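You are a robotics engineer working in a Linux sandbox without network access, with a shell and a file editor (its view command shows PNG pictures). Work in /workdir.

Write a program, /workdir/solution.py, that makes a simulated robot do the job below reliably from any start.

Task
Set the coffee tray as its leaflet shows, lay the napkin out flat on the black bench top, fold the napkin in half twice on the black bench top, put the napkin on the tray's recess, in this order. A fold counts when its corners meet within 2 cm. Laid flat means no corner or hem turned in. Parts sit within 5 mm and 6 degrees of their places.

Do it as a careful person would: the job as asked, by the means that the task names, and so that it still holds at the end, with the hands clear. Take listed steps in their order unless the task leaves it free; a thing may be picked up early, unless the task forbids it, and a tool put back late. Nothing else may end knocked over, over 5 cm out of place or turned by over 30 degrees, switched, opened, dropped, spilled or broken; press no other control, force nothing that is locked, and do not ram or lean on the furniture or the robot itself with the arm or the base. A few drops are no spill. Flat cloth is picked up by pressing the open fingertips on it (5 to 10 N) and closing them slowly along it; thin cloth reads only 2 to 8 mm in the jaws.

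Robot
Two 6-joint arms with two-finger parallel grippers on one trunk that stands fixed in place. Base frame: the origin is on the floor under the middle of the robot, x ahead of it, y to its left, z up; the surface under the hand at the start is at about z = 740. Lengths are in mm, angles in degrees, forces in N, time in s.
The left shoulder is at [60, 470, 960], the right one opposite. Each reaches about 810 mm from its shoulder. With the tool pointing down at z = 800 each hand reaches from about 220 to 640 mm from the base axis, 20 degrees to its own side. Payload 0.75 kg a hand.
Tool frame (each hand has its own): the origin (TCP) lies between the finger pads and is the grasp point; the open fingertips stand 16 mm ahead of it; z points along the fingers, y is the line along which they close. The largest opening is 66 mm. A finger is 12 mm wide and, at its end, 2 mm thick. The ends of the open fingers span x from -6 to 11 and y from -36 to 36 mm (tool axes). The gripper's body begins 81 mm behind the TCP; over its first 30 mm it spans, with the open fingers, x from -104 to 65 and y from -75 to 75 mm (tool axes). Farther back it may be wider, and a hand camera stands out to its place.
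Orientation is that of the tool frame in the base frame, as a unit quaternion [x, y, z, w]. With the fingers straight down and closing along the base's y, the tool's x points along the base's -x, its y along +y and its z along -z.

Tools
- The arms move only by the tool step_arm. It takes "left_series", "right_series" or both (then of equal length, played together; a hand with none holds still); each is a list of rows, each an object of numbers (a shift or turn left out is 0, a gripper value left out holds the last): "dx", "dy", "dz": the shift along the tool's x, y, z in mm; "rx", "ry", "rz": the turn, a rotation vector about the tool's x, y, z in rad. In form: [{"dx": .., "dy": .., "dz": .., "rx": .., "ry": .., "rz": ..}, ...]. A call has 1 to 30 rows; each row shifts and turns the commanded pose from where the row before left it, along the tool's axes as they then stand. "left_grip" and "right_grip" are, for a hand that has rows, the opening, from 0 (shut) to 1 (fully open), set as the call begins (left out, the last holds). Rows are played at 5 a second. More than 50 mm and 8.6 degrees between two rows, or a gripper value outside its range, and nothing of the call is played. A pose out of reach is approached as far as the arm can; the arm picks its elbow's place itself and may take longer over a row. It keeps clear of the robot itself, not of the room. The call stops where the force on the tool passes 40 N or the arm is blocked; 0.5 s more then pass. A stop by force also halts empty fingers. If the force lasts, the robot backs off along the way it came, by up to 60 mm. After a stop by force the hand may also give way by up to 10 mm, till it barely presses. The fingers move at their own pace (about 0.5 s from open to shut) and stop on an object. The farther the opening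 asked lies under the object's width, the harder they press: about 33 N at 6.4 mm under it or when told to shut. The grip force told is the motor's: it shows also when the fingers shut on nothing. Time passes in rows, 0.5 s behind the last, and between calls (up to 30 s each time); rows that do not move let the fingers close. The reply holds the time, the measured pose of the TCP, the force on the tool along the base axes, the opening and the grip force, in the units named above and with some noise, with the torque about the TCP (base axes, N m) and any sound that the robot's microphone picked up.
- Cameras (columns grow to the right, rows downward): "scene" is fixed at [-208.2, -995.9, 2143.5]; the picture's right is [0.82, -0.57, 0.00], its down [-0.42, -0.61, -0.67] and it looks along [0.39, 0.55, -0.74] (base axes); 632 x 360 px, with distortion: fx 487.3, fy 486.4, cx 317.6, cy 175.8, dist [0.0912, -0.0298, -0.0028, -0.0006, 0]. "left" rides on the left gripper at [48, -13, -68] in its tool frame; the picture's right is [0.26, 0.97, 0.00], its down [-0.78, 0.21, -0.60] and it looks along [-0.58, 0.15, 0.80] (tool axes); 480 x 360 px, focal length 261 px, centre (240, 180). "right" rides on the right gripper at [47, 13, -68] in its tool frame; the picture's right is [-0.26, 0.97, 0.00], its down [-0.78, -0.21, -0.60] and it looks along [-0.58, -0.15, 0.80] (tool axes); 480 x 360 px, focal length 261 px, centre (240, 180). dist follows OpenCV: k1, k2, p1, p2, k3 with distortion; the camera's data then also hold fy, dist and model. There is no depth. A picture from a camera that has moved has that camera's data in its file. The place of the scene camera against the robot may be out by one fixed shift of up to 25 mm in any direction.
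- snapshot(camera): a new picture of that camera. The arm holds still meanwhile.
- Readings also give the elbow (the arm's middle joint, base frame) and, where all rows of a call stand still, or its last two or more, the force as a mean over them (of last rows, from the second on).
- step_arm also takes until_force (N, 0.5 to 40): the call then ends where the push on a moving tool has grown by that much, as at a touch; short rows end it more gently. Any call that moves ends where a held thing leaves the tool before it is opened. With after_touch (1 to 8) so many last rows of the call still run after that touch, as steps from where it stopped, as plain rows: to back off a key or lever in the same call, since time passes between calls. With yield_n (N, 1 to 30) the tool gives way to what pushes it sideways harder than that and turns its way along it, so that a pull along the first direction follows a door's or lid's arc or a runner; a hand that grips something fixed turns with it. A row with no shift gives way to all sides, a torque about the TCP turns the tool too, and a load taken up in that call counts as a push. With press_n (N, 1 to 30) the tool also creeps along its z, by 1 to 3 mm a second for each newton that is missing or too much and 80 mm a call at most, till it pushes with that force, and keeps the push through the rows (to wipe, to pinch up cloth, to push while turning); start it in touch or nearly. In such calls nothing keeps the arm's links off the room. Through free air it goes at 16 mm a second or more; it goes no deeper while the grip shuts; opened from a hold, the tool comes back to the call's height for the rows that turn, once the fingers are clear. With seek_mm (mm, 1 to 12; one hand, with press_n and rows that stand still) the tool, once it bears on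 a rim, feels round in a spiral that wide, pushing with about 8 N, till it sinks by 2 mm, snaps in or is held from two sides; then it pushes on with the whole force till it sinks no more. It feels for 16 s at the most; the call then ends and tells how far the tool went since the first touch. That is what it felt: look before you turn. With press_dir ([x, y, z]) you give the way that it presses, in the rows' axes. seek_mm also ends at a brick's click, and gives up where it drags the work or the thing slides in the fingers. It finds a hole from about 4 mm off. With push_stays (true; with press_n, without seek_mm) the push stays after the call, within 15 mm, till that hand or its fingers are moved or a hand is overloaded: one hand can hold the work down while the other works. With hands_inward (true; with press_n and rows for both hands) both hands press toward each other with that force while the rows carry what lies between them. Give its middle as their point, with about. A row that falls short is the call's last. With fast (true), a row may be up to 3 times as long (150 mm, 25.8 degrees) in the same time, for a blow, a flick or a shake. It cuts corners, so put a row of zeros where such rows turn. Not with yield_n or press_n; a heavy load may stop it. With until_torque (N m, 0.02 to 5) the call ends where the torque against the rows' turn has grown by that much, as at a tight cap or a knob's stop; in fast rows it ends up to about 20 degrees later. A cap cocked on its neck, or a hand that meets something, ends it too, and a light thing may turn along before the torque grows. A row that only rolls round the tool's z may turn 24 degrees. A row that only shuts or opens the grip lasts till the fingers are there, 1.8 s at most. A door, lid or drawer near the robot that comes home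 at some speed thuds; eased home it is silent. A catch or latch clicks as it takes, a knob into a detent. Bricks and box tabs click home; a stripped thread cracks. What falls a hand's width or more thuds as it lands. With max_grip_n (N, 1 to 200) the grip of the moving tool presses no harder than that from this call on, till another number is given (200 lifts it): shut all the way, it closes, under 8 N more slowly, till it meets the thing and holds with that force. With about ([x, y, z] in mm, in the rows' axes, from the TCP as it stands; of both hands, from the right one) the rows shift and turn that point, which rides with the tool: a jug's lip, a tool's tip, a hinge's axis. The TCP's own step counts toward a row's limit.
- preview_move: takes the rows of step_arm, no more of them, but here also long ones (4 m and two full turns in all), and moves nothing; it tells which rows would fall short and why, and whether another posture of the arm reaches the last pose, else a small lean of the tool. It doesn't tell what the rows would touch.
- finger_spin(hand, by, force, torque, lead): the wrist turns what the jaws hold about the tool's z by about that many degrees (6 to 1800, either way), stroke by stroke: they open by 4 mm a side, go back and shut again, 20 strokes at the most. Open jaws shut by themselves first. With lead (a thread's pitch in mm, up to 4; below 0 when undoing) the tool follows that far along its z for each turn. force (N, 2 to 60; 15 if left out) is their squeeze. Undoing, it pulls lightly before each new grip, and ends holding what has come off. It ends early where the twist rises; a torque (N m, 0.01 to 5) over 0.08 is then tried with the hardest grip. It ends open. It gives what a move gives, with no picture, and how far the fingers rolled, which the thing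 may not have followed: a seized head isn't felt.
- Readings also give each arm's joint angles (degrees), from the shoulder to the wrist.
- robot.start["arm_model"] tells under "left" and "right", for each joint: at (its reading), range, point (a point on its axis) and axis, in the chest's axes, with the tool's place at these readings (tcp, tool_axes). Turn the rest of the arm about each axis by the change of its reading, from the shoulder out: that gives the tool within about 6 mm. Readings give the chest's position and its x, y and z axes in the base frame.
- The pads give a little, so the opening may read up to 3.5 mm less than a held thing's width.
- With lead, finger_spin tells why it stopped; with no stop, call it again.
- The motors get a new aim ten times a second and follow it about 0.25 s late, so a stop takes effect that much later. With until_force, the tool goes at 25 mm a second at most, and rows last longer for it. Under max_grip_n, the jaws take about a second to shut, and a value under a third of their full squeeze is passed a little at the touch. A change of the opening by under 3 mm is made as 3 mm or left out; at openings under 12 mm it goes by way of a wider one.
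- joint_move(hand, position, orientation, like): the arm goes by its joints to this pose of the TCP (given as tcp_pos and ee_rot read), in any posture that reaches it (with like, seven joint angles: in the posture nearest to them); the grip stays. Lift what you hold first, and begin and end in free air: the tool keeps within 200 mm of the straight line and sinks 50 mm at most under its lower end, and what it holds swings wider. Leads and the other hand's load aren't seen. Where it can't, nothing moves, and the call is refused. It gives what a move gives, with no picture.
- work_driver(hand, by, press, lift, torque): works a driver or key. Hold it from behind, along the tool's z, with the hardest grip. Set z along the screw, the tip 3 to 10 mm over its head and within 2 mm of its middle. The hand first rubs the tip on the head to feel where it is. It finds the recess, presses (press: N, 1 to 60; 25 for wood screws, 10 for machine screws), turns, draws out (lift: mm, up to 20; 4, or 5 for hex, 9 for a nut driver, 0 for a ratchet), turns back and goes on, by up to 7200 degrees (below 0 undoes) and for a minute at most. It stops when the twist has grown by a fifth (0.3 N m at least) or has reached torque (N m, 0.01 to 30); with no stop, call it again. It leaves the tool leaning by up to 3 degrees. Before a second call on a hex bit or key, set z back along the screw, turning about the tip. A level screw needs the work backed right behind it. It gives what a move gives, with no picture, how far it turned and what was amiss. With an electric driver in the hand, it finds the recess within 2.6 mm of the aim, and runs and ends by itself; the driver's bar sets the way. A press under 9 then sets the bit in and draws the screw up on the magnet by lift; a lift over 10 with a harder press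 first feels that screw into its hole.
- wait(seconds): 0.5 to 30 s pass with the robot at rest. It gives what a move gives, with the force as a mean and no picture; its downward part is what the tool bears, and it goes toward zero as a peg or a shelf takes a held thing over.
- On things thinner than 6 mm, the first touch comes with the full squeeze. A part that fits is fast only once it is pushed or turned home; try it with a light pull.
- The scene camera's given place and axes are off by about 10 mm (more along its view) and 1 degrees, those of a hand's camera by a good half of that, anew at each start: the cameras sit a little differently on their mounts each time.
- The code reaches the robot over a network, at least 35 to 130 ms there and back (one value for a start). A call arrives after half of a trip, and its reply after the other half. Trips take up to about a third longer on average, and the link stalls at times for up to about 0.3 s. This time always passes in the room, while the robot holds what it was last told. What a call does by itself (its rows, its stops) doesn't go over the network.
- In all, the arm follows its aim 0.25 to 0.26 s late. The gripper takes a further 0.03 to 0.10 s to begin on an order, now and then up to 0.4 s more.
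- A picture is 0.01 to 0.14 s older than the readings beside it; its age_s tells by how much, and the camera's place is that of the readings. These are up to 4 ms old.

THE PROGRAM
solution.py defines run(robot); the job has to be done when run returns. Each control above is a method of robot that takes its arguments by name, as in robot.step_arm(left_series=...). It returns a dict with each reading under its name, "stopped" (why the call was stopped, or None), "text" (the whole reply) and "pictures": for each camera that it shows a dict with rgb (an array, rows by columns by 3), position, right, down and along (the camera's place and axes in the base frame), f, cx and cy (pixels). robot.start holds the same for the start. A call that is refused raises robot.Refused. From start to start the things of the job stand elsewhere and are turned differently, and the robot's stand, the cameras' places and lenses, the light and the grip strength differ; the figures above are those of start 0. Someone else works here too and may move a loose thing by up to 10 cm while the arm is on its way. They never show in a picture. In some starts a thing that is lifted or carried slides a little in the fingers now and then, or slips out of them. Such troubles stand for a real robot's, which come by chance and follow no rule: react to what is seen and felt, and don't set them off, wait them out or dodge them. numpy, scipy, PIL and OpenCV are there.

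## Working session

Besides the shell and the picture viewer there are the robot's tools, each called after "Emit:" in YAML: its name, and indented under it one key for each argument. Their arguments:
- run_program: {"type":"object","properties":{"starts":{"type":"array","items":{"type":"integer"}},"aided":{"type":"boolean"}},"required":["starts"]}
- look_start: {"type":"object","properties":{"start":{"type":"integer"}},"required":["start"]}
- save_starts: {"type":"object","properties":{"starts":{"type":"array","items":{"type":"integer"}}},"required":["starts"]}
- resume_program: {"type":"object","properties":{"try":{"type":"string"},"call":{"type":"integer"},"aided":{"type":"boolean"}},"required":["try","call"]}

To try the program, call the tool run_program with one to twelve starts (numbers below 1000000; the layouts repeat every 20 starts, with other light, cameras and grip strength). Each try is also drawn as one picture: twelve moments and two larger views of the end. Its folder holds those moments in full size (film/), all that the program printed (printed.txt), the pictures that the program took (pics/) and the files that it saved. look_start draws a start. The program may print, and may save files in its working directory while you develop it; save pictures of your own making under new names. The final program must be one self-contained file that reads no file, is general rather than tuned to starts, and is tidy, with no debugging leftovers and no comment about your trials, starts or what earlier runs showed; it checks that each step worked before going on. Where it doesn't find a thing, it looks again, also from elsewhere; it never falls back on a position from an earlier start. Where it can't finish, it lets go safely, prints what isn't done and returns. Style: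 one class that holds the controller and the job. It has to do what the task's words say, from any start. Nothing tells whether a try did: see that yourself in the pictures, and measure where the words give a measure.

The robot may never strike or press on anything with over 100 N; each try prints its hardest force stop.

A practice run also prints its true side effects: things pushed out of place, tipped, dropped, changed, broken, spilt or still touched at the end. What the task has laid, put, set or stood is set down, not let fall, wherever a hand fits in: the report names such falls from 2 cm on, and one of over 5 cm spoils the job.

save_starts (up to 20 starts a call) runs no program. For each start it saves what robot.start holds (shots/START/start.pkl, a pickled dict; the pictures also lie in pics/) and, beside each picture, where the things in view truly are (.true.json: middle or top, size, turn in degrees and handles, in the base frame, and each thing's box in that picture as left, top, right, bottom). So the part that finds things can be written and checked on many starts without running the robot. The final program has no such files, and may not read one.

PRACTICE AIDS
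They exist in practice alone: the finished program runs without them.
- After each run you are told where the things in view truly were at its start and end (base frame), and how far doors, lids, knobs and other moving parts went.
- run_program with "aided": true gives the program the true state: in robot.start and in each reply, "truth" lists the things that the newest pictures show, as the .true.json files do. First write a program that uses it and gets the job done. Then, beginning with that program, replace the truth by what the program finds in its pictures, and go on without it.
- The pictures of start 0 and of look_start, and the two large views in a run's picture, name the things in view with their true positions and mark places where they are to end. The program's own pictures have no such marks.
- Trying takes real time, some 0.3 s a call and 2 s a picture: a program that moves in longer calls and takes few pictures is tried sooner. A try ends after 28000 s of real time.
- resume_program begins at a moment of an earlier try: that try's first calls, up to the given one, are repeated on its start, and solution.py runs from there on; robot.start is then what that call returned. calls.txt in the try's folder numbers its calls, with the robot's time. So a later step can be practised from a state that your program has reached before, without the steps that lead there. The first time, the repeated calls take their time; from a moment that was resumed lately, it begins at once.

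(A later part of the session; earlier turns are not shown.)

```bash
cd /workdir; cat src/50_napkin.py src/60_cloth.py src/65_spread.py src/80_dev.py
```

```text
    # ---------------------------------------------------------------- seeing the napkin

    def on_bench(self, u, v, height=0.0):
        """A point over the bench, counted from the near right corner of its free part."""
        return self.on_tray([BENCH_FREE[0, 0] + u, BENCH_FREE[0, 1] + v, BENCH_Z + height], self.bench)

    def napkin_view(self, view):
        """Takes the other hand and all that stands on the tray out of a picture's mask."""
        view.free = self.tray_free(view)
        other = OTHER[view.camera]
        position, axes = self.pose(other)
        for piece in self.finger_pieces(self.gap[other]) + [box_corners(*box) for box in BODY_BOXES]:
            self.blank(view, view.free, position + piece @ axes.T)
        return view

    def napkin_outline(self, views, reach_over=90.0, pitch=1.0):
        """Where the napkin covers the bench: its outline, running anticlockwise, and which of it is in sight."""
        grid = self.on_tray(self.level_grid(BENCH_FREE[0] - [40, reach_over], BENCH_FREE[1] + [0, 40], BENCH_Z + 1, pitch), self.bench)
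        orange = np.full(grid.shape[:2], np.inf)
        self.mosaic = np.zeros(grid.shape) #DEV
        for view in views:
            beside = np.ones_like(view.free)
            self.blank(view, beside, self.on_tray(box_corners([*-TRAY_HALF, BENCH_Z], [*TRAY_HALF, RIM_Z])))
            seen, beside = (self.from_above(view, mask, grid) > 0.99 for mask in (view.free, beside))
            tint = self.from_above(view, np.log((view.rgb[..., 0] + 8) / (view.rgb[..., 1] + 8)), grid)
            if (seen & beside).any():
                bench = np.clip(np.percentile(tint[seen & beside], 15) + 0.02, -0.15, 0.1) + 0.28 * ~beside
                self.mosaic = np.where((seen & (tint - bench < orange + 0.1))[..., None], self.from_above(view, view.rgb, grid), self.mosaic) #DEV
                orange = np.where(seen, np.minimum(orange, tint - bench), orange)
        seen = np.isfinite(orange)
        cloth = ndimage.binary_opening(seen & (orange > 0.22), iterations=1)
        contours = cv2.findContours(cloth.astype(np.uint8), cv2.RETR_EXTERNAL, cv2.CHAIN_APPROX_NONE)[0]
        contour = max(contours, key=cv2.contourArea, default=None)
        self.picture = np.dstack([cloth, seen, np.clip(np.where(seen, orange, 0), 0, 1)]) * 255.0, grid #DEV
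        if contour is None or cv2.contourArea(contour) * pitch ** 2 < 300:
            return None
        columns, rows = contour[:, 0].T
        points = ndimage.gaussian_filter1d(grid[rows, columns], 1.5, axis=0, mode="wrap")
        sighted = ndimage.binary_erosion(seen, iterations=3)[rows, columns]
        run = np.r_[0.0, np.cumsum(length(np.roll(points, -1, 0) - points))]
        even = np.arange(0, run[-1], 1.0)
        points = np.stack([np.interp(even, run[:-1], column) for column in points.T], 1)
        sighted = np.interp(even, run[:-1], sighted) > 0.99
        area = np.cross(points, np.roll(points, -1, 0))[:, 2].sum() / 2
        order = slice(None, None, 1 if area > 0 else -1)
        return Record(points=points[order], sighted=sighted[order], area=abs(area))

    @staticmethod
    def napkin_corners(outline, reach=45):
        """The outline's corners, each with its tip, angle, inward direction and the straight runs beside it."""
        points, count = outline.points, len(outline.points)
        before, after = (unit(np.roll(points, k, 0) - points) for k in (20, -20))
        bend = np.degrees(np.arctan2(np.cross(after, before)[:, 2], np.sum(before * after, 1))) % 360
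        corners = []
        for index in np.flatnonzero((bend == ndimage.minimum_filter1d(bend, 31, mode="wrap")) & (bend < 140)):
            if not outline.sighted[(index + np.arange(-25, 26)) % count].all():
                continue
            sides, runs = [], []
            for way in (1, -1):
                side = points[(index + way * np.arange(5, min(300, count // 2))) % count]
                near = side[:reach - 5]
                along = np.linalg.svd(near - near.mean(0), full_matrices=False)[2][0]
                along *= np.sign(along @ (near[-1] - near[0]))
                astray = length(np.cross(side - near.mean(0), along)) > 4.0 + 0.07 * np.arange(len(side))
                sides.append((near.mean(0), along))
                runs.append(5 + int(astray.argmax() if astray.any() else len(side)))
            (a, along_a), (b, along_b) = sides
            angle = np.degrees(np.arccos(np.clip(along_a @ along_b, -1, 1)))
            meet = a + along_a * np.cross(b - a, along_b)[2] / max(np.cross(along_a, along_b)[2], 0.1)
            tip = meet if length(meet - points[index]) < 6 else points[index]
            corners.append(Record(tip=at_height(tip, BENCH_Z), angle=angle, inward=unit(along_a + along_b), runs=runs,
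                                  sides=(along_a, along_b), blunt=length(meet - points[index]), index=index))
        return corners

    # ---------------------------------------------------------------- handling cloth

    def tip(self, hand):
        position, axes = self.pose(hand)
        return position + axes @ TIP

    def leaning(self, hand, tip, heading):
        """Tool pose with the fingertips at or near `tip`, leaning no more than the arm's reach asks for."""
        outward = bearing(tip - self.shoulder(hand))
        roll = np.clip(outward - heading, -162, 162)
        for short in np.arange(0.0, 300.0, 5.0):
            near = tip - short * direction(outward)
            for lean in sorted(np.arange(-40.0, 95.0), key=abs) if short == 0 else np.arange(20.0, 95.0, 3.0):
                axes = tool_axes(outward, lean) @ turn("z", roll)
                q = self.joints_for(hand, near - axes @ TIP, axes)
                if q[1] < JOINT_HIGH[1] - 3 and 32 < q[2] < 150 and 16 < q[4] < 112:
                    if lean < 20 or self.clearance(near - axes @ TIP, axes, 0) > 10:
                        return near - axes @ TIP, axes
                    break
        return tip - axes @ TIP, axes

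    def steady(self, paths):
        """Smooths joint paths over a hanging cloth's period, so that they do not set it swinging."""
        weights = np.convolve(np.full(5, 0.2), np.full(4, 0.25))
        padded = {hand: np.array([self.joints(hand)] * 7 + path + path[-1:] * 7) for hand, path in paths.items()}
        return {hand: list(np.stack([np.convolve(q, weights, "valid") for q in path.T], 1)) for hand, path in padded.items()}

    def carry(self, ways, step=26.0, **options):
        """Leads the fingertips of one hand or both along waypoints, each given as (point, heading)."""
        marks = {hand: np.array([np.r_[self.tip(hand), self.heading[hand]]] + [np.r_[p, h] for p, h in way])
                 for hand, way in ways.items()}
        moves = np.array([np.diff(m, axis=0) for m in marks.values()])
        counts = np.maximum(length(moves[..., :3]) / step, np.abs(moves[..., 3]) / 7.0).max(0)
        times = np.concatenate([k + np.arange(1, n + 1) / n for k, n in enumerate(np.ceil(counts + 1e-6))])
        paths = {}
        for hand, m in marks.items():
            samples = np.stack([np.interp(times, np.arange(len(m)), column) for column in m.T], 1)
            first = self.pose(hand)[1]
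            rest = spin_vector(self.leaning(hand, m[0, :3], m[0, 3])[1].T @ first)
            paths[hand] = []
            for t, row in zip(times, samples):
                position, axes = self.leaning(hand, row[:3], row[3])
                tip, axes = position + axes @ TIP, axes @ spin(rest * max(0.0, 1 - t))
                paths[hand].append(self.joints_for(hand, tip - axes @ TIP, axes))
            self.heading[hand] = m[-1, 3]
        return self.follow(self.steady(paths), **options)

    def lead(self, ways, step=20.0, **options):
        """Leads one hand or both in step through waypoints, each given as (fingertips' place, tool orientation)."""
        paths, now = {hand: [] for hand in ways}, {hand: (self.tip(hand), self.pose(hand)[1]) for hand in ways}
        for marks in zip(*ways.values()):
            moves = {hand: (tip - now[hand][0], spin_vector(axes @ now[hand][1].T)) for hand, (tip, axes) in zip(ways, marks)}
            count = int(max(max(length(shift) / step, length(rotation) / 5) for shift, rotation in moves.values())) + 1
            for (hand, (shift, rotation)), k in itertools.product(moves.items(), np.arange(1, count + 1) / count):
                axes = spin(k * rotation) @ now[hand][1]
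                paths[hand].append(self.joints_for(hand, now[hand][0] + k * shift - axes @ TIP, axes))
            now = dict(zip(ways, marks))
        return self.follow(self.steady(paths), **options)

    def pinch_pose(self, hand, point, heading):
        """Heading and tool orientation, with level jaws, that reach a point on the bench; near the given heading."""
        outward = bearing(point - self.shoulder(hand))
        best = None
        for change in range(-90, 91, 6):
            way = outward + wrap(heading + change - outward)
            for tilt in sorted(range(-45, 46, 3), key=abs):
                axes = tool_axes(way, tilt)
                if all(self.reaches(hand, point + [0, 0, z] - axes @ TIP, axes, 3) for z in (0, 30)):
                    cost = abs(tilt) + 0.5 * abs(change)
                    if best is not None and cost >= best[0]:
                        break
                    if self.clearance(point - axes @ TIP, axes, 46) > 5 and self.room_beside(hand, point - axes @ TIP, axes) > 25:
                        best = cost, way, axes
        return best and best[1:]

    def hover(self, hand, point, axes, gap, height=12.0):
        """Brings the fingertips down to just over a point on the bench."""
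        at = point - axes @ TIP
        if length((self.tip(hand) - point)[:2]) > 60 or length(spin_vector(self.pose(hand)[1].T @ axes)) > 25:
            self.swing_to(hand, at + 50 * UP - 30 * axes[:, 2], axes, gap=gap)
        self.line_to(hand, at + (height + 14) * UP, axes, gap=gap)
        self.line_to(hand, at + (height + 1) * UP, axes, step=8, rest=2)
        self.settle(hand, at + height * UP, axes, TIP, within=(2.0, max(1.0, height / 3), 1.0), tries=4)

    def touch_down(self, hand, point, axes, gap, force):
        """Presses the fingertips on a point of the cloth."""
        self.hover(hand, point, axes, gap)
        self.line_to(hand, point + 3 * UP - axes @ TIP, axes, step=5)
        return self.bear_down(hand, force, point[2] + 2)

    def slide(self, hand, shift, force=0.0, step=10.0, **options):
        """Moves the fingertips level by `shift`, bearing down with the given force."""
        start = self.pose(hand)
        path = self.straight(hand, start, (start[0] + shift, start[1]), step)
        return self.follow({hand: [q + self.give(hand, q, -force * UP) for q in path]}, **options)

    def pinch(self, hand, point, heading, gap=36.0, press=6.0):
        """Presses the open fingertips on the cloth and closes them slowly; tells whether they hold it.

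        The pleat that they raise runs along `heading`.
        """
        pose = self.pinch_pose(hand, point, heading)
        if pose is None:
            return False
        self.heading[hand], axes = pose
        self.touch_down(hand, point, axes, gap, press)
        say = lambda tag: self.log(tag, hand, self.gap[hand], self.tip(hand) - point, self.reply[hand + "_ft_force"], round(heading), round(self.heading[hand]), round(np.degrees(np.arccos(-axes[2, 2])))) #DEV
        say("press") #DEV
        self.set_gap(hand, 0, max_grip_n=7)
        self.set_gap(hand, 0, max_grip_n=200)
        say("firm") #DEV
        return self.holds_cloth(hand)

    def holds_cloth(self, hand):
        return 0.7 < self.gap[hand] < 15

    def let_go(self, hand, gap=36.0):
        """Opens the fingers and draws them off the cloth."""
        self.set_gap(hand, gap)
        position, axes = self.pose(hand)
        self.line_to(hand, position + [0, 0, 50] - 30 * axes[:, 2])

    # ---------------------------------------------------------------- spreading the napkin

    def survey_napkin(self):
        """The napkin's outline, seen from high above by the left hand."""
        middle, ways = (self.on_bench(215, 190), (-50, 25)) if self.gap["right"] > 20 else (self.on_bench(270, 240), (-20, 40))
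        ways = sorted(ways, key=lambda way: abs(wrap(way - self.heading.get("left", 0))))
        outline = self.napkin_outline([self.napkin_view(self.look_down("left", middle, 470, way)) for way in ways])
        self.draw("survey", outline, self.napkin_corners(outline) if outline else []); self.tell("survey %.2f" % (outline.area / NAPKIN ** 2 if outline else 0)) #DEV
        if outline is None:
            raise self.Trouble("the napkin is not on the bench")
        return outline

    @staticmethod
    def corner_flaw(corner):
        """How unlike a true, flat corner of the napkin a corner of its outline is."""
        return min(abs(corner.angle - 89) + 3 * corner.blunt + 0.4 * max(0, 90 - min(corner.runs)), 70)

    def corner_at(self, hand, corner):
        """Looks at a corner again from near by; None if it is no longer there."""
        target = corner.tip - 20 * unit(at_height(corner.tip - self.shoulder(hand), 0))
        view = self.napkin_view(self.look_down(hand, target, 270))
        outline = self.napkin_outline([view])
        corners = [c for c in self.napkin_corners(outline) if length(c.tip - corner.tip) < 25] if outline else []
        self.draw("near", outline, corners, [corner.tip]) #DEV
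        if corners:
            return min(corners, key=lambda c: length(c.tip - corner.tip))
        around = corner.tip + 30 * direction(np.arange(0, 360, 30))
        hidden = self.from_above(view, view.free, around[None]).min() < 0.99
        return corner if hidden or outline and length(outline.points - corner.tip).min() < 10 else None

    @staticmethod
    def hold_point(corner, deeper=0.0):
        """Where both fingers land on the cloth at a corner."""
        return corner.tip + (np.clip(26 / np.tan(np.radians(corner.angle / 2)), 26, 36) + deeper) * corner.inward

    def within_reach(self, hand, corner, askew=90.0):
        pose = self.pinch_pose(hand, self.hold_point(corner), bearing(corner.inward))
        return pose is not None and abs(wrap(pose[0] - bearing(corner.inward), 180)) <= askew

    def take_corner(self, hand, corner):
        """Pinches the napkin at a corner."""
        for attempt in range(3):
            corner = self.corner_at(hand, corner)
            if corner is None or not self.within_reach(hand, corner):
                return False
            if self.pinch(hand, self.hold_point(corner, 4.0 * attempt), bearing(corner.inward), 36 + 4 * attempt, 6 + attempt):
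                return True
            self.let_go(hand)
        return False

    def tow_route(self, corner, goal):
        """The cheapest way for a corner to `goal`, tip first, as a bend and a straight run: cost, points and bearings."""
        routes, start = [], corner.tip + 24 * corner.inward
        for slant, radius, side in itertools.product((0, 35, -35), (55.0, 30.0), (1, -1)):
            points, ways = [start], [bearing(-corner.inward) + slant]
            while length(goal - points[-1]) > 8 and len(points) < 90:
                off, most = wrap(bearing(goal - points[-1]) - ways[-1]), np.degrees(8 / radius)
                ways.append(ways[-1] + (off if abs(off) < most else side * most))
                points.append(points[-1] + 8 * direction(ways[-1]))
            local = self.to_tray(np.array(points), self.bench)[:, :2]
            inside = np.all(local > BENCH_FREE[0] + [8, 20]) and np.all(local < BENCH_FREE[1] - [50, 14])
            if inside and len(points) < 90 and abs(ways[-1] - ways[0]) < 280:
                cost = 0.15 * (abs(ways[-1] - ways[0]) + abs(slant)) + 0.7 * len(points) + 100 / radius
                routes.append(Record(cost=cost, points=points + [goal], ways=np.array(ways + ways[-1:]) - slant))
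        return min(routes, key=lambda route: route.cost, default=None)

    def tow(self, route, force=7.0):
        """Presses the left fingertips on the cloth and draws it along a route."""
        rolls = np.array([bearing(p - self.shoulder("left")) for p in route.points]) - route.ways
        ways = route.ways + 180 * np.round((rolls.max() + rolls.min()) / 360)
        self.touch_down("left", route.points[0], self.leaning("left", route.points[0], ways[0])[1], 22.0, force)
        path = [self.joints_for("left", *self.leaning("left", p + 2 * UP, way)) for p, way in zip(route.points, ways)]
        path = [q for k, q in enumerate(path[:-1]) if k % 2 or abs(ways[k] - ways[k + 1]) > 3] + path[-1:]
        self.follow({"left": [q + self.give("left", q, -force * UP) for q in path]}, rest=1)
        self.heading["left"] = ways[-1]
        self.line_to("left", self.pose("left")[0] + 50 * UP)

    def first_corner(self, outline):
        """The best corner for the right hand, towed into its reach if need be, and the outline as it then lies."""
        goal = self.on_bench(32, 46)
        for _ in range(3):
            options = []
            for corner in self.napkin_corners(outline):
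                if self.within_reach("right", corner, 24):
                    options.append((self.corner_flaw(corner), corner, None))
                elif route := self.tow_route(corner, goal):
                    options.append((self.corner_flaw(corner) + route.cost, corner, route))
            if not options:
                break
            cost, corner, route = min(options, key=lambda option: option[0])
            self.log("first", round(cost), (corner.tip - self.on_bench(0, 0))[:2].round(), "tow" if route else "") #DEV
            if route is None:
                return corner, outline
            self.tow(route)
            outline = self.survey_napkin()
            near = [c for c in self.napkin_corners(outline) if length(c.tip - goal) < 60 and self.within_reach("right", c, 45)]
            if near:
                return min(near, key=self.corner_flaw), outline
        return None, outline

    def second_corner(self, outline, first):
        """The best corner for the left hand; and 1 or -1 if a hem runs to it from the first, anticlockwise or not."""
        options = []
        for corner in self.napkin_corners(outline):
            span = length(first - corner.tip)
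            if span > 190 and self.within_reach("left", corner):
                askew = [np.degrees(np.arccos(np.clip(side @ unit(first - corner.tip), -1, 1))) for side in corner.sides]
                k = int(np.argmin(askew))
                flaw = self.corner_flaw(corner) + 0.6 * askew[k] + 0.1 * max(0, 200 - corner.runs[k]) + 0.2 * max(0, 250 - span)
                if flaw < 42 and span < NAPKIN + 20:
                    options.append((flaw - 8 * (k == 0), corner, 2 * k - 1))
                else:
                    options.append((100 + self.corner_flaw(corner) - 0.3 * span + 100, corner, 0))
        return min(options, key=lambda option: option[0])[1:] if options else (None, 0)

    def hoist(self, spacing, stroke, heading):
        """Lifts the napkin with both hands, and leads them side by side through the given depths and heights."""
        left, right = self.tip("left"), self.tip("right")
        line, across = unit(at_height(left - right, 0)), direction(90.0)
        middle = at_height(0.5 * (left + right), BENCH_Z + stroke[0][1] + 25)
        ways = {}
        for hand, side in SIDE.items():
            ways[hand] = [(middle - side * spacing / 2 * line, self.heading[hand])]
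            ways[hand] += [(self.on_bench(u, 55 + spacing / 2, z) - side * spacing / 2 * across, heading * side) for u, z in stroke]
        return self.carry(ways, rest=1) and all(map(self.holds_cloth, SIDE))

    def lay_toward(self, spacing):
        """Lays the napkin down toward the robot, by the two points that the hands hold."""
        laid = self.hoist(spacing, ((375, 300), (375, 295), (375, 290), (325, 240), (85, 12), (50, 4)), 45.0)
        self.tell("laid %d" % spacing) #DEV
        return laid

    def lay_away(self, spacing):
        """Lays the napkin down away from the robot, so that its free side comes to lie nearest."""
        self.hoist(spacing, ((60, 310), (0, 305), (0, 300), (0, 295), (50, 240), (165, 125), (210, 85)), 125.0)
        self.tell("away %d" % spacing) #DEV

    def release(self):
        """Lets go with the right hand, then sets down what the left one holds."""
        if self.gap["right"] < 20:
            self.let_go("right")
        self.park("right")
        if self.gap["left"] < 20:
            if self.tip("left")[2] > BENCH_Z + 25 and self.holds_cloth("left"):
                u, v, _ = self.tip("left") - self.on_bench(0, 0)
                self.carry({"left": [(self.on_bench(np.clip(u + 30, 120, 300), np.clip(v, 120, 300), 14), self.heading["left"])]})
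            self.let_go("left")

    def heap_up(self, outline):
        """Picks the napkin up anywhere and lays it out in the middle of the bench."""
        points = 0.5 * (outline.points[::40] + outline.points.mean(0))
        for point in sorted(at_height_all(points, BENCH_Z), key=lambda p: length(p - self.on_bench(215, 190)))[:4]:
            if self.pinch("left", point, bearing(point - self.shoulder("left")), 44.0):
                way = [point + 300 * UP, self.on_bench(300, 260, 300), self.on_bench(130, 130, 14)]
                self.carry({"left": [(place, self.heading["left"]) for place in way]})
                return

    def lay_again(self, outline):
        """Takes the napkin by its two best corners and lays it anew; what trails comes down flat."""
        first, outline = self.first_corner(outline)
        if first is None:
            return self.heap_up(outline)
        place, true = first.tip, self.corner_flaw(first) < 25
        second, hem = self.second_corner(outline, place)
        if second is None:
            return self.heap_up(outline)
        self.park("left")
        if not self.take_corner("right", first):
            return
        for turn_ in range(3):
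            self.log("pair", round(self.corner_flaw(first)), true, second and round(self.corner_flaw(second)), hem) #DEV
            if second is None or not self.take_corner("left", second):
                return
            spacing = 246.0 if hem else np.clip(length(self.tip("left") - self.tip("right")), 205, 290)
            if hem > 0 or not true or turn_ == 2:
                return self.lay_away(spacing)
            if not self.lay_toward(spacing) or hem < 0:
                return
            self.let_go("left")
            place = at_height(self.tip("right"), BENCH_Z) - 26 * direction(self.heading["right"])
            second, hem = self.second_corner(self.survey_napkin(), place)

    def square_of(self, outline):
        """The outline's outermost points along the diagonals of its square, from the near right one anticlockwise."""
        box = cv2.minAreaRect(outline.points[:, :2].astype(np.float32))
        ways = direction(wrap(box[2], 90) + np.array([225.0, 315.0, 45.0, 135.0]))
        return at_height_all(outline.points[(outline.points @ ways.T).argmax(0)], BENCH_Z)

    def drag(self, point, shift, skim=0.0):
        """Draws the napkin along by the left hand's shut fingertips, which first skim up to `point` over it."""
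        way = unit(shift)
        heading = bearing(way) + (0 if way @ (point - self.shoulder("left")) > 0 else 180)
        poses = [self.pinch_pose("left", place, heading) for place in (point - skim * way, point + shift)]
        if None in poses:
            return False
        self.heading["left"], axes = max(poses, key=lambda pose: pose[1][2, 2])
        self.hover("left", point - skim * way, axes, 0, 4.0)
        self.line_to("left", point + 3 * UP - axes @ TIP, axes, step=10, rest=1)
        self.bear_down("left", 4.0, BENCH_Z + 2)
        self.slide("left", shift, 4.0, rest=1)
        self.line_to("left", self.pose("left")[0] + 45 * UP)
        return True
    def log(self, *a): #DEV
        print("%6.1f #%d" % (self.reply.get("time_s", 0), getattr(self.robot, "n", 0)), *a, file=open("log.txt", "a")) #DEV
    def peek(self, tag, camera="scene"): #DEV
        r = self.robot.snapshot(camera=camera) #DEV
        cv2.imwrite("peek_%03d_%s.png" % (self.robot.n, tag), np.asarray(r["pictures"][camera]["rgb"])[..., ::-1]) #DEV
        for t in r.get("truth") or []: #DEV
            if t["name"] == "napkin": self.log("TRUTH", tag, np.array(t["own_corners"]).astype(int).tolist(), t["lies_open"], t["top_z"]) #DEV
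    def mark(self, tag, **extra): #DEV
        save(self, self.robot, tag, **extra) #DEV
    def draw(self, tag, outline, corners=(), marks=()): #DEV
        im, grid = self.picture #DEV
        im = np.where(im[..., 1:2] > 0, self.mosaic[..., ::-1] * 1.3, 0).clip(0, 255).astype(np.uint8).copy() #DEV
        px = lambda p: tuple(int(round(v)) for v in (self.to_tray(p) - self.to_tray(grid[0, 0]))[1::-1]) #DEV
        for p, s in zip(outline.points[::3], outline.sighted[::3]) if outline else (): cv2.circle(im, px(p), 0, (0, 255, 0) if s else (255, 0, 255)) #DEV
        for k in corners: #DEV
            cv2.line(im, px(k.tip), px(k.tip + 22 * k.inward), (255, 255, 0)) #DEV
            cv2.putText(im, "%d %d/%d" % (k.angle, *k.runs), px(k.tip), 0, 0.45, (255, 255, 255)) #DEV
        for p in marks: cv2.circle(im, px(p), 3, (255, 0, 0), -1) #DEV
        cv2.imwrite("map_%03d_%s.png" % (self.robot.n, tag), im) #DEV
    def truth(self, name="napkin"): #DEV
        return next((t for t in self.reply.get("truth") or [] if name in t["name"]), None) #DEV
    def tell(self, tag, origin=(0, 0, 0)): #DEV
        t = self.truth() #DEV
        if t: self.log("TRUTH", tag, (np.array(t["own_corners"]) - origin).astype(int).tolist(), t["lies_open"], t["top_z"]) #DEV
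    def true_part(self, name): #DEV
        LONG = dict(glass='small water glass', dish='brass candle dish', pumpkin='mini pumpkin', pot='red sugar pot', jug='little cream jug', saucer='little saucer', cup='green coffee cup', lid='wooden sugar lid', candle='night light candle') #DEV
        t, tray = self.truth(LONG[name]), self.truth("oak coffee tray") #DEV
        if tray: self.true_tray = tray #DEV
        if not t or not hasattr(self, "true_tray"): return None #DEV
        yaw = t["yaw"] + {"jug": 180, "pumpkin": 90}.get(name, 0) #DEV
        c = np.array([*t["centre"][:2], t["foot_top_z"][0]]) - (8.5 * direction(yaw) if name == "cup" else 0) #DEV
        ty = wrap(self.true_tray["yaw"], 90) #DEV
        return self.on_tray(self.to_tray(c, [*self.true_tray["centre"][:2], ty])), yaw - ty + self.estimate[36], t["tilt"] #DEV
    def miss_of(self, part): #DEV
        t = self.true_part(part.name) #DEV
        return t and "%s y%s t%d" % ((t[0] - part.foot).round(1), "" if part.yaw is None else round(wrap(t[1] - part.yaw, PARTS[part.name].period)), t[2]) #DEV
    def check_parts(self): #DEV
        for n, p in self.parts.items(): #DEV
            t = self.true_part(n) #DEV
            if t and (length(t[0] - p.foot) > 4.5 or t[2] > 3): self.log("!! OFF", n, self.miss_of(p)) #DEV
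```

```bash
cd /workdir; cat dev/65_spread_old.py; cat exp/flat2.py exp/flat3.py; cat src/40_room.py
```

```text
    # ---------------------------------------------------------------- spreading the napkin

    def survey_napkin(self):
        """The napkin's outline, seen from high above by the left hand."""
        ways = sorted((-50, 25), key=lambda way: abs(wrap(way - self.heading.get("left", 0))))
        middle = self.on_bench(215, 190) if self.tip("right")[2] > BENCH_Z + 100 else self.on_bench(270, 240)
        outline = self.napkin_outline([self.napkin_view(self.look_down("left", middle, 470, way)) for way in ways])
        self.draw("survey", outline, self.napkin_corners(outline) if outline else []); self.tell("survey %.2f" % (outline.area / NAPKIN ** 2 if outline else 0)) #DEV
        return outline

    @staticmethod
    def corner_flaw(corner):
        """How unlike a true corner of the napkin a corner of its outline is."""
        return abs(corner.angle - 88) + 3 * corner.blunt + 0.5 * max(0, 60 - min(corner.runs))

    def corners_seen(self, hand, place, distance=260):
        """Looks at a place and gives the corners of the napkin's outline in that picture."""
        target = place - 0.1 * distance * unit(at_height(place - self.shoulder(hand), 0))
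        outline = self.napkin_outline([self.napkin_view(self.look_down(hand, target, distance))])
        corners = self.napkin_corners(outline) if outline else []
        self.draw("near", outline, corners, [place]) #DEV
        return corners

    @staticmethod
    def hold_point(corner, beside=0.0, deeper=0.0):
        """Where both fingers land on the cloth at a corner, or that far beside it along its right-hand hem."""
        depth = np.clip(23 / np.tan(np.radians(corner.angle / 2)), 26, 42) + deeper
        return corner.tip + depth * corner.inward + beside * corner.sides[0]

    def take_corner(self, hand, place, within=30.0, beside=0.0):
        """Looks for the napkin's corner at a place and pinches it."""
        for attempt in range(3):
            corners = [c for c in self.corners_seen(hand, place, 260 + 50 * attempt) if length(c.tip - place) < within]
            if corners:
                corner = min(corners, key=lambda c: length(c.tip - place))
                place, point = corner.tip, self.hold_point(corner, beside, 4.0 * attempt)
                if self.pinch(hand, point, bearing(corner.inward), 36 + 4 * attempt, 6 + attempt):
                    return True
                self.let_go(hand)
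        return False

    def trail_out(self):
        """Lifts the napkin with the left hand and lays it out at length, the held corner where the right hand reaches."""
        head, tail = self.on_bench(50, 58), self.on_bench(390, 335)
        along = unit(tail - head)
        way, start = bearing(along), self.tip("left")
        rise = [(start + 70 * UP, self.heading["left"]), (at_height(0.5 * (start + tail), BENCH_Z + 420), way)]
        stroke = [tail + 400 * UP, tail + 395 * UP, tail + 390 * UP, head + 30 * along + 12 * UP, head + 4 * UP]
        self.carry({"left": rise + [(point, way) for point in stroke]}, rest=1)
        self.tell("kite") #DEV
        held = self.holds_cloth("left")
        self.let_go("left")
        return head - 27 * along if held else None

    def hoist(self, spacing, stroke, headings, v=55.0):
        """Lifts the napkin with both hands, and leads them side by side through the given depths and heights."""
        left, right = self.tip("left"), self.tip("right")
        line, across = unit(at_height(left - right, 0)), direction(90.0)
        middle = at_height(0.5 * (left + right), BENCH_Z + stroke[0][1] + 25)
        ways = {}
        for hand, side in SIDE.items():
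            ways[hand] = [(middle - side * spacing / 2 * line, self.heading[hand])]
            ways[hand] += [(self.on_bench(u, v + spacing / 2, z) - side * spacing / 2 * across, headings * side) for u, z in stroke]
        self.carry(ways, rest=1)

    def lay_toward(self, spacing):
        """Lays the napkin down toward the robot, by the two points that the hands hold."""
        self.hoist(spacing, ((375, 300), (375, 295), (375, 290), (325, 240), (85, 12), (50, 4)), 45.0)
        self.tell("laid %d" % spacing) #DEV

    def lay_away(self, spacing):
        """Lays the napkin down away from the robot and lets go, so that its free hem lies nearest."""
        self.hoist(spacing, ((60, 310), (0, 305), (0, 300), (0, 295), (50, 240), (165, 125), (210, 85)), 125.0)
        self.tell("away") #DEV
        self.set_gap("right", 40)
        position, axes = self.pose("right")
        self.line_to("right", position + 40 * UP - 50 * axes[:, 2])
        self.carry({"left": [(self.on_bench(280, 55 + spacing, 6), self.heading["left"])]})
        self.let_go("left")
        self.park("right")

    def find_hem(self, corner):
        """Works from any hold to two neighbouring corners, and lays the napkin down with the other two nearest."""
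        for _ in range(3):
            head = self.trail_out() if self.take_corner("left", corner.tip) else None
            outline = self.survey_napkin()
            if head is None or outline is None:
                return
            corner = max(self.napkin_corners(outline), key=lambda c: length(c.tip - head) - 0.3 * c.angle)
            if length(corner.tip - head) > 345:
                break
        self.park("left")
        if not self.take_corner("right", head, 45) or not self.take_corner("left", corner.tip, beside=50):
            return
        self.mark("diag") #DEV
        self.lay_toward(np.clip(length(self.tip("left") - self.tip("right")), 240, 290))
        self.let_go("left")
        if not self.holds_cloth("right"):
            return
        outline, held = self.survey_napkin(), at_height(self.tip("right"), BENCH_Z)
        corners = self.napkin_corners(outline) if outline else []
        self.mark("half") #DEV
        corners = [c for c in corners if 150 < length(c.tip - held) < 300 and self.corner_flaw(c) < 50]
        if corners and self.take_corner("left", min(corners, key=lambda c: bearing(c.tip - held)).tip):
            self.mark("two") #DEV
            self.lay_away(240.0)

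    def near_corners(self, outline):
        """The outline's two corners at the ends of its near edge, by hand."""
        corners = [c for c in self.napkin_corners(outline) if c.angle < 125]
        spots = {"right": self.on_bench(0, 20), "left": self.on_bench(0, 340)}
        return corners and {hand: min(corners, key=lambda c: length(c.tip - spot) + self.corner_flaw(c)) for hand, spot in spots.items()}

    def take_near_corners(self, corners):
        self.park("left")
        return all(self.take_corner(hand, corners[hand].tip) for hand in ("right", "left"))

    def release(self):
        for hand in SIDE:
            if self.gap[hand] < 20:
                self.let_go(hand)
        self.park("right")

    @staticmethod
    def four_corners(outline):
        """The outline's outermost points along the diagonals of its square: near right first, then anticlockwise."""
        box = cv2.minAreaRect(outline.points[:, :2].astype(np.float32))
        ways = direction(wrap(box[2], 90) + np.array([225.0, 315.0, 45.0, 135.0]))
        return at_height_all(outline.points[(outline.points @ ways.T).argmax(0)], BENCH_Z)

    def drag(self, point, shift, skim=0.0):
        """Draws the napkin along by the left hand's shut fingertips, which first skim up to `point` over it."""
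        way = unit(shift)
        heading = bearing(way) + (0 if way @ (point - self.shoulder("left")) > 0 else 180)
        poses = [self.pinch_pose("left", place, heading) for place in (point - skim * way, point + shift)]
        if None in poses:
            return False
        self.heading["left"], axes = max(poses, key=lambda pose: pose[1][2, 2])
        self.hover("left", point - skim * way, axes, 0, 4.0)
        self.line_to("left", point + 3 * UP - axes @ TIP, axes, step=10, rest=1)
        self.bear_down("left", 4.0, BENCH_Z + 2)
        self.slide("left", shift, 4.0, rest=1)
        self.line_to("left", self.pose("left")[0] + 45 * UP)
        return True

    def tow_route(self, start, way, goal):
        """Points and bearings of a bend and a straight run from `start`, leaving along `way`, to `goal`."""
        routes = []
        for radius, side in itertools.product((60.0, 42.0, 28.0), (1, -1)):
            points, ways = [start + 10 * direction(way)], [way]
            while length(goal - points[-1]) > 8 and len(points) < 110:
                off, most = wrap(bearing(goal - points[-1]) - ways[-1]), np.degrees(8 / radius)
                ways.append(ways[-1] + (off if abs(off) < most else side * most))
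                points.append(points[-1] + 8 * direction(ways[-1]))
            local = np.array([self.to_tray(p, self.bench)[:2] for p in points])
            outside = np.maximum(BENCH_FREE[0] + [12, 25] - local, local - BENCH_FREE[1] + [55, 18]).max()
            if len(points) < 110 and abs(ways[-1] - way) < 300:
                routes.append((20 * max(outside, 0) + abs(ways[-1] - way) - 2 * radius, points + [goal], ways + ways[-1:]))
        return min(routes, key=lambda route: route[0])[1:] if routes else None

    def tow(self, corner, goal, gap=22.0, force=7.0):
        """Presses the left fingertips on a corner and draws it, tip first, to `goal`; gives where its tip should lie."""
        point = corner.tip + 24 * corner.inward
        route = self.tow_route(point, bearing(-corner.inward), goal)
        if route is None:
            return None
        points, ways = route
        rolls = np.array([bearing(p - self.shoulder("left")) for p in points]) - ways
        ways = np.array(ways) + 180 * np.round((rolls.max() + rolls.min()) / 360)
        self.heading["left"] = ways[0]
        self.touch_down("left", point, self.leaning("left", point, ways[0])[1], gap, force)
        path = [self.joints_for("left", *self.leaning("left", p + 2 * UP, way)) for p, way in zip(points, ways)]
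        path = [q for k, q in enumerate(path) if k % 2 or abs(ways[k] - ways[k - 1]) > 3 or k == len(path) - 1]
        self.follow({"left": [q + self.give("left", q, -force * UP) for q in path]}, rest=1)
        self.log("towed", (self.tip("left") - goal).round(1), self.reply["left_ft_force"], round(ways[0]), round(ways[-1])) #DEV
        self.heading["left"] = ways[-1]
        self.line_to("left", self.pose("left")[0] + 50 * UP)
        return goal + 24 * direction(route[1][-1])
exec(open('/workdir/exp/common.py').read())
def run(robot):
    robot=Rec(robot); J=CoffeeTrayJob(robot)
    J.locate_tray()
    for h in SIDE: J.calibrate_arm(h); J.park(h)
    J.done=list(PARTS); J.parts={n:J.place_of(n) for n in PARTS}
    J.mark('cal'); x=X(J,robot)
    o=J.survey_napkin(); K=J.napkin_corners(o)
    k=max([k for k in K if k.angle<130],key=lambda k:k.tip[1]-0.3*J.corner_flaw(k)); J.mark('first')
    k=min(J.corners_seen('left',k.tip),key=lambda c:length(c.tip-k.tip))
    head=J.tow(k,J.on_bench(38,52)); o=J.survey_napkin(); J.mark('towed')
    tail=max(J.napkin_corners(o), key=lambda c: length(c.tip - head) - 0.3 * c.angle)
    J.park('left')
    if not (J.take_corner('right',head,45) and J.take_corner('left',tail.tip)): return
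    J.lay_toward(np.clip(length(J.tip("left") - J.tip("right")), 240, 290)); J.let_go('left'); o=J.survey_napkin(); J.mark('half')
    held=at_height(J.tip('right'),740)
    K=[c for c in J.napkin_corners(o) if 150 < length(c.tip - held) < 300 and J.corner_flaw(c) < 50]
    if K and J.take_corner("left", min(K, key=lambda c: bearing(c.tip - held)).tip):
        J.mark('two'); J.lay_away(244.0)
    J.release(); o=J.survey_napkin(); J.mark('hem')
exec(open('/workdir/exp/common.py').read())
def run(robot):
    robot=Rec(robot); J=CoffeeTrayJob(robot)
    J.locate_tray()
    for h in SIDE: J.calibrate_arm(h); J.park(h)
    J.done=list(PARTS); J.parts={n:J.place_of(n) for n in PARTS}
    J.mark('cal'); x=X(J,robot)
    for k in range(8):
        o=J.survey_napkin(); J.mark('c%d'%k)
        K=J.napkin_corners(o)
        if o.area>0.88*NAPKIN**2 and sum(J.corner_flaw(c)<30 for c in K)>=4: break
        if k<7: J.lay_again(o); J.release()

    # ---------------------------------------------------------------- keeping clear

    @staticmethod
    def skin(corners, pitch):
        """Points on the faces of a six-sided piece, given by its corners in the order of `box_corners`."""
        cube = corners.reshape(2, 2, 2, 3)
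        counts = [int(length(np.diff(cube, axis=k)).max() / pitch) + 2 for k in range(3)]
        shares = np.stack(np.meshgrid(*[np.linspace(0, 1, n) for n in counts], indexing="ij"), -1).reshape(-1, 3)
        shares = shares[np.any((shares == 0) | (shares == 1), 1)]
        a, b, c = (np.stack([1 - share, share], 1) for share in shares.T)
        return np.einsum("ni,nj,nk,ijkl->nl", a, b, c, cube)

    def gripper_skin(self, gap):
        """Points on the gripper's surface in the tool frame: those of the fingers, and those of the body."""
        key = round(gap)
        if key not in self.skins:
            self.skins[key] = (np.vstack([self.skin(piece, 7.0) for piece in self.finger_pieces(key)]),
                               np.vstack([self.skin(box_corners(*box), 14.0) for box in BODY_BOXES]))
        return self.skins[key]

    def room_around(self, points, spared=(), tray=True):
        """Least distance of these points from the fixtures, the tray and all parts but the spared ones."""
        if not self.estimate[TRAY_POSE].any():
            return np.inf
        u, v, z = self.to_tray(points, self.bench).T
        room = min((WALL_U - u).min(), np.maximum(v - CLUTTER_V, z - CLUTTER_Z).min(),
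                   *(np.maximum(0.89 * (foot - u) + 0.45 * (z - BENCH_Z), side * (end - v)).min() for foot, end, side in LEAFLETS))
        if tray:
            local = self.to_tray(points)
            rim = np.where(local[:, 0] > PLATE_U + 3, PLATE_Z, RIM_Z)
            room = min(room, np.maximum((np.abs(local[:, :2]) - TRAY_HALF).max(1), z - rim).min())
        for name, part in self.parts.items():
            if name not in spared:
                room = min(room, self.distance_to(self.posts(part), points))
        return room

    def clearance(self, position, axes, gap, spared=(), over_tray=False):
        """Room around the gripper; its fingers may come near the spared parts, the bench and, if so told, the tray."""
        fingers, body = (position + points @ axes.T for points in self.gripper_skin(gap))
        return min(self.room_around(fingers, spared, not over_tray), self.room_around(body), body[:, 2].min() - BENCH_Z)

    def room_beside(self, hand, position, axes):
        """Distance of a gripper at this pose from the other gripper, its wrist included."""
        other = OTHER[hand]
        there, there_axes = self.pose(other)
        if length(position - 120 * axes[:, 2] - there + 120 * there_axes[:, 2]) > 380:
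            return np.inf
        points = (position + np.vstack(self.gripper_skin(OPENING)) @ axes.T - there) @ there_axes
        boxes = [(piece.min(0), piece.max(0)) for piece in self.finger_pieces(self.gap[other])] + list(BODY_BOXES)
        return min(length(np.maximum(np.maximum(low - points, points - high), 0)).min() for low, high in boxes)

    @staticmethod
    def posts(part):
        """Upright cylinders that hold a part, each as x, y, radius and top."""
        spec = PARTS[part.name]
        posts = [[*part.foot[:2], spec.radius, part.foot[2] + spec.height]]
        if spec.lug and part.yaw is None:
            posts[0][2] = sum(spec.lug)
        elif spec.lug:
            posts.append([*(part.foot + spec.lug[0] * direction(part.yaw))[:2], spec.lug[1], posts[0][3]])
        return np.array(posts)

    @staticmethod
    def distance_to(posts, points):
        return min(np.maximum(np.hypot(points[:, 0] - x, points[:, 1] - y) - radius, points[:, 2] - top).min()
                   for x, y, radius, top in posts)

    def part_hull(self, part):
        """Points around a part."""
        ring = direction(np.arange(0, 360, 30))
        return np.vstack([[x, y, z] + 1.04 * radius * ring for x, y, radius, top in self.posts(part)
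                          for z in (part.foot[2], top)])
```

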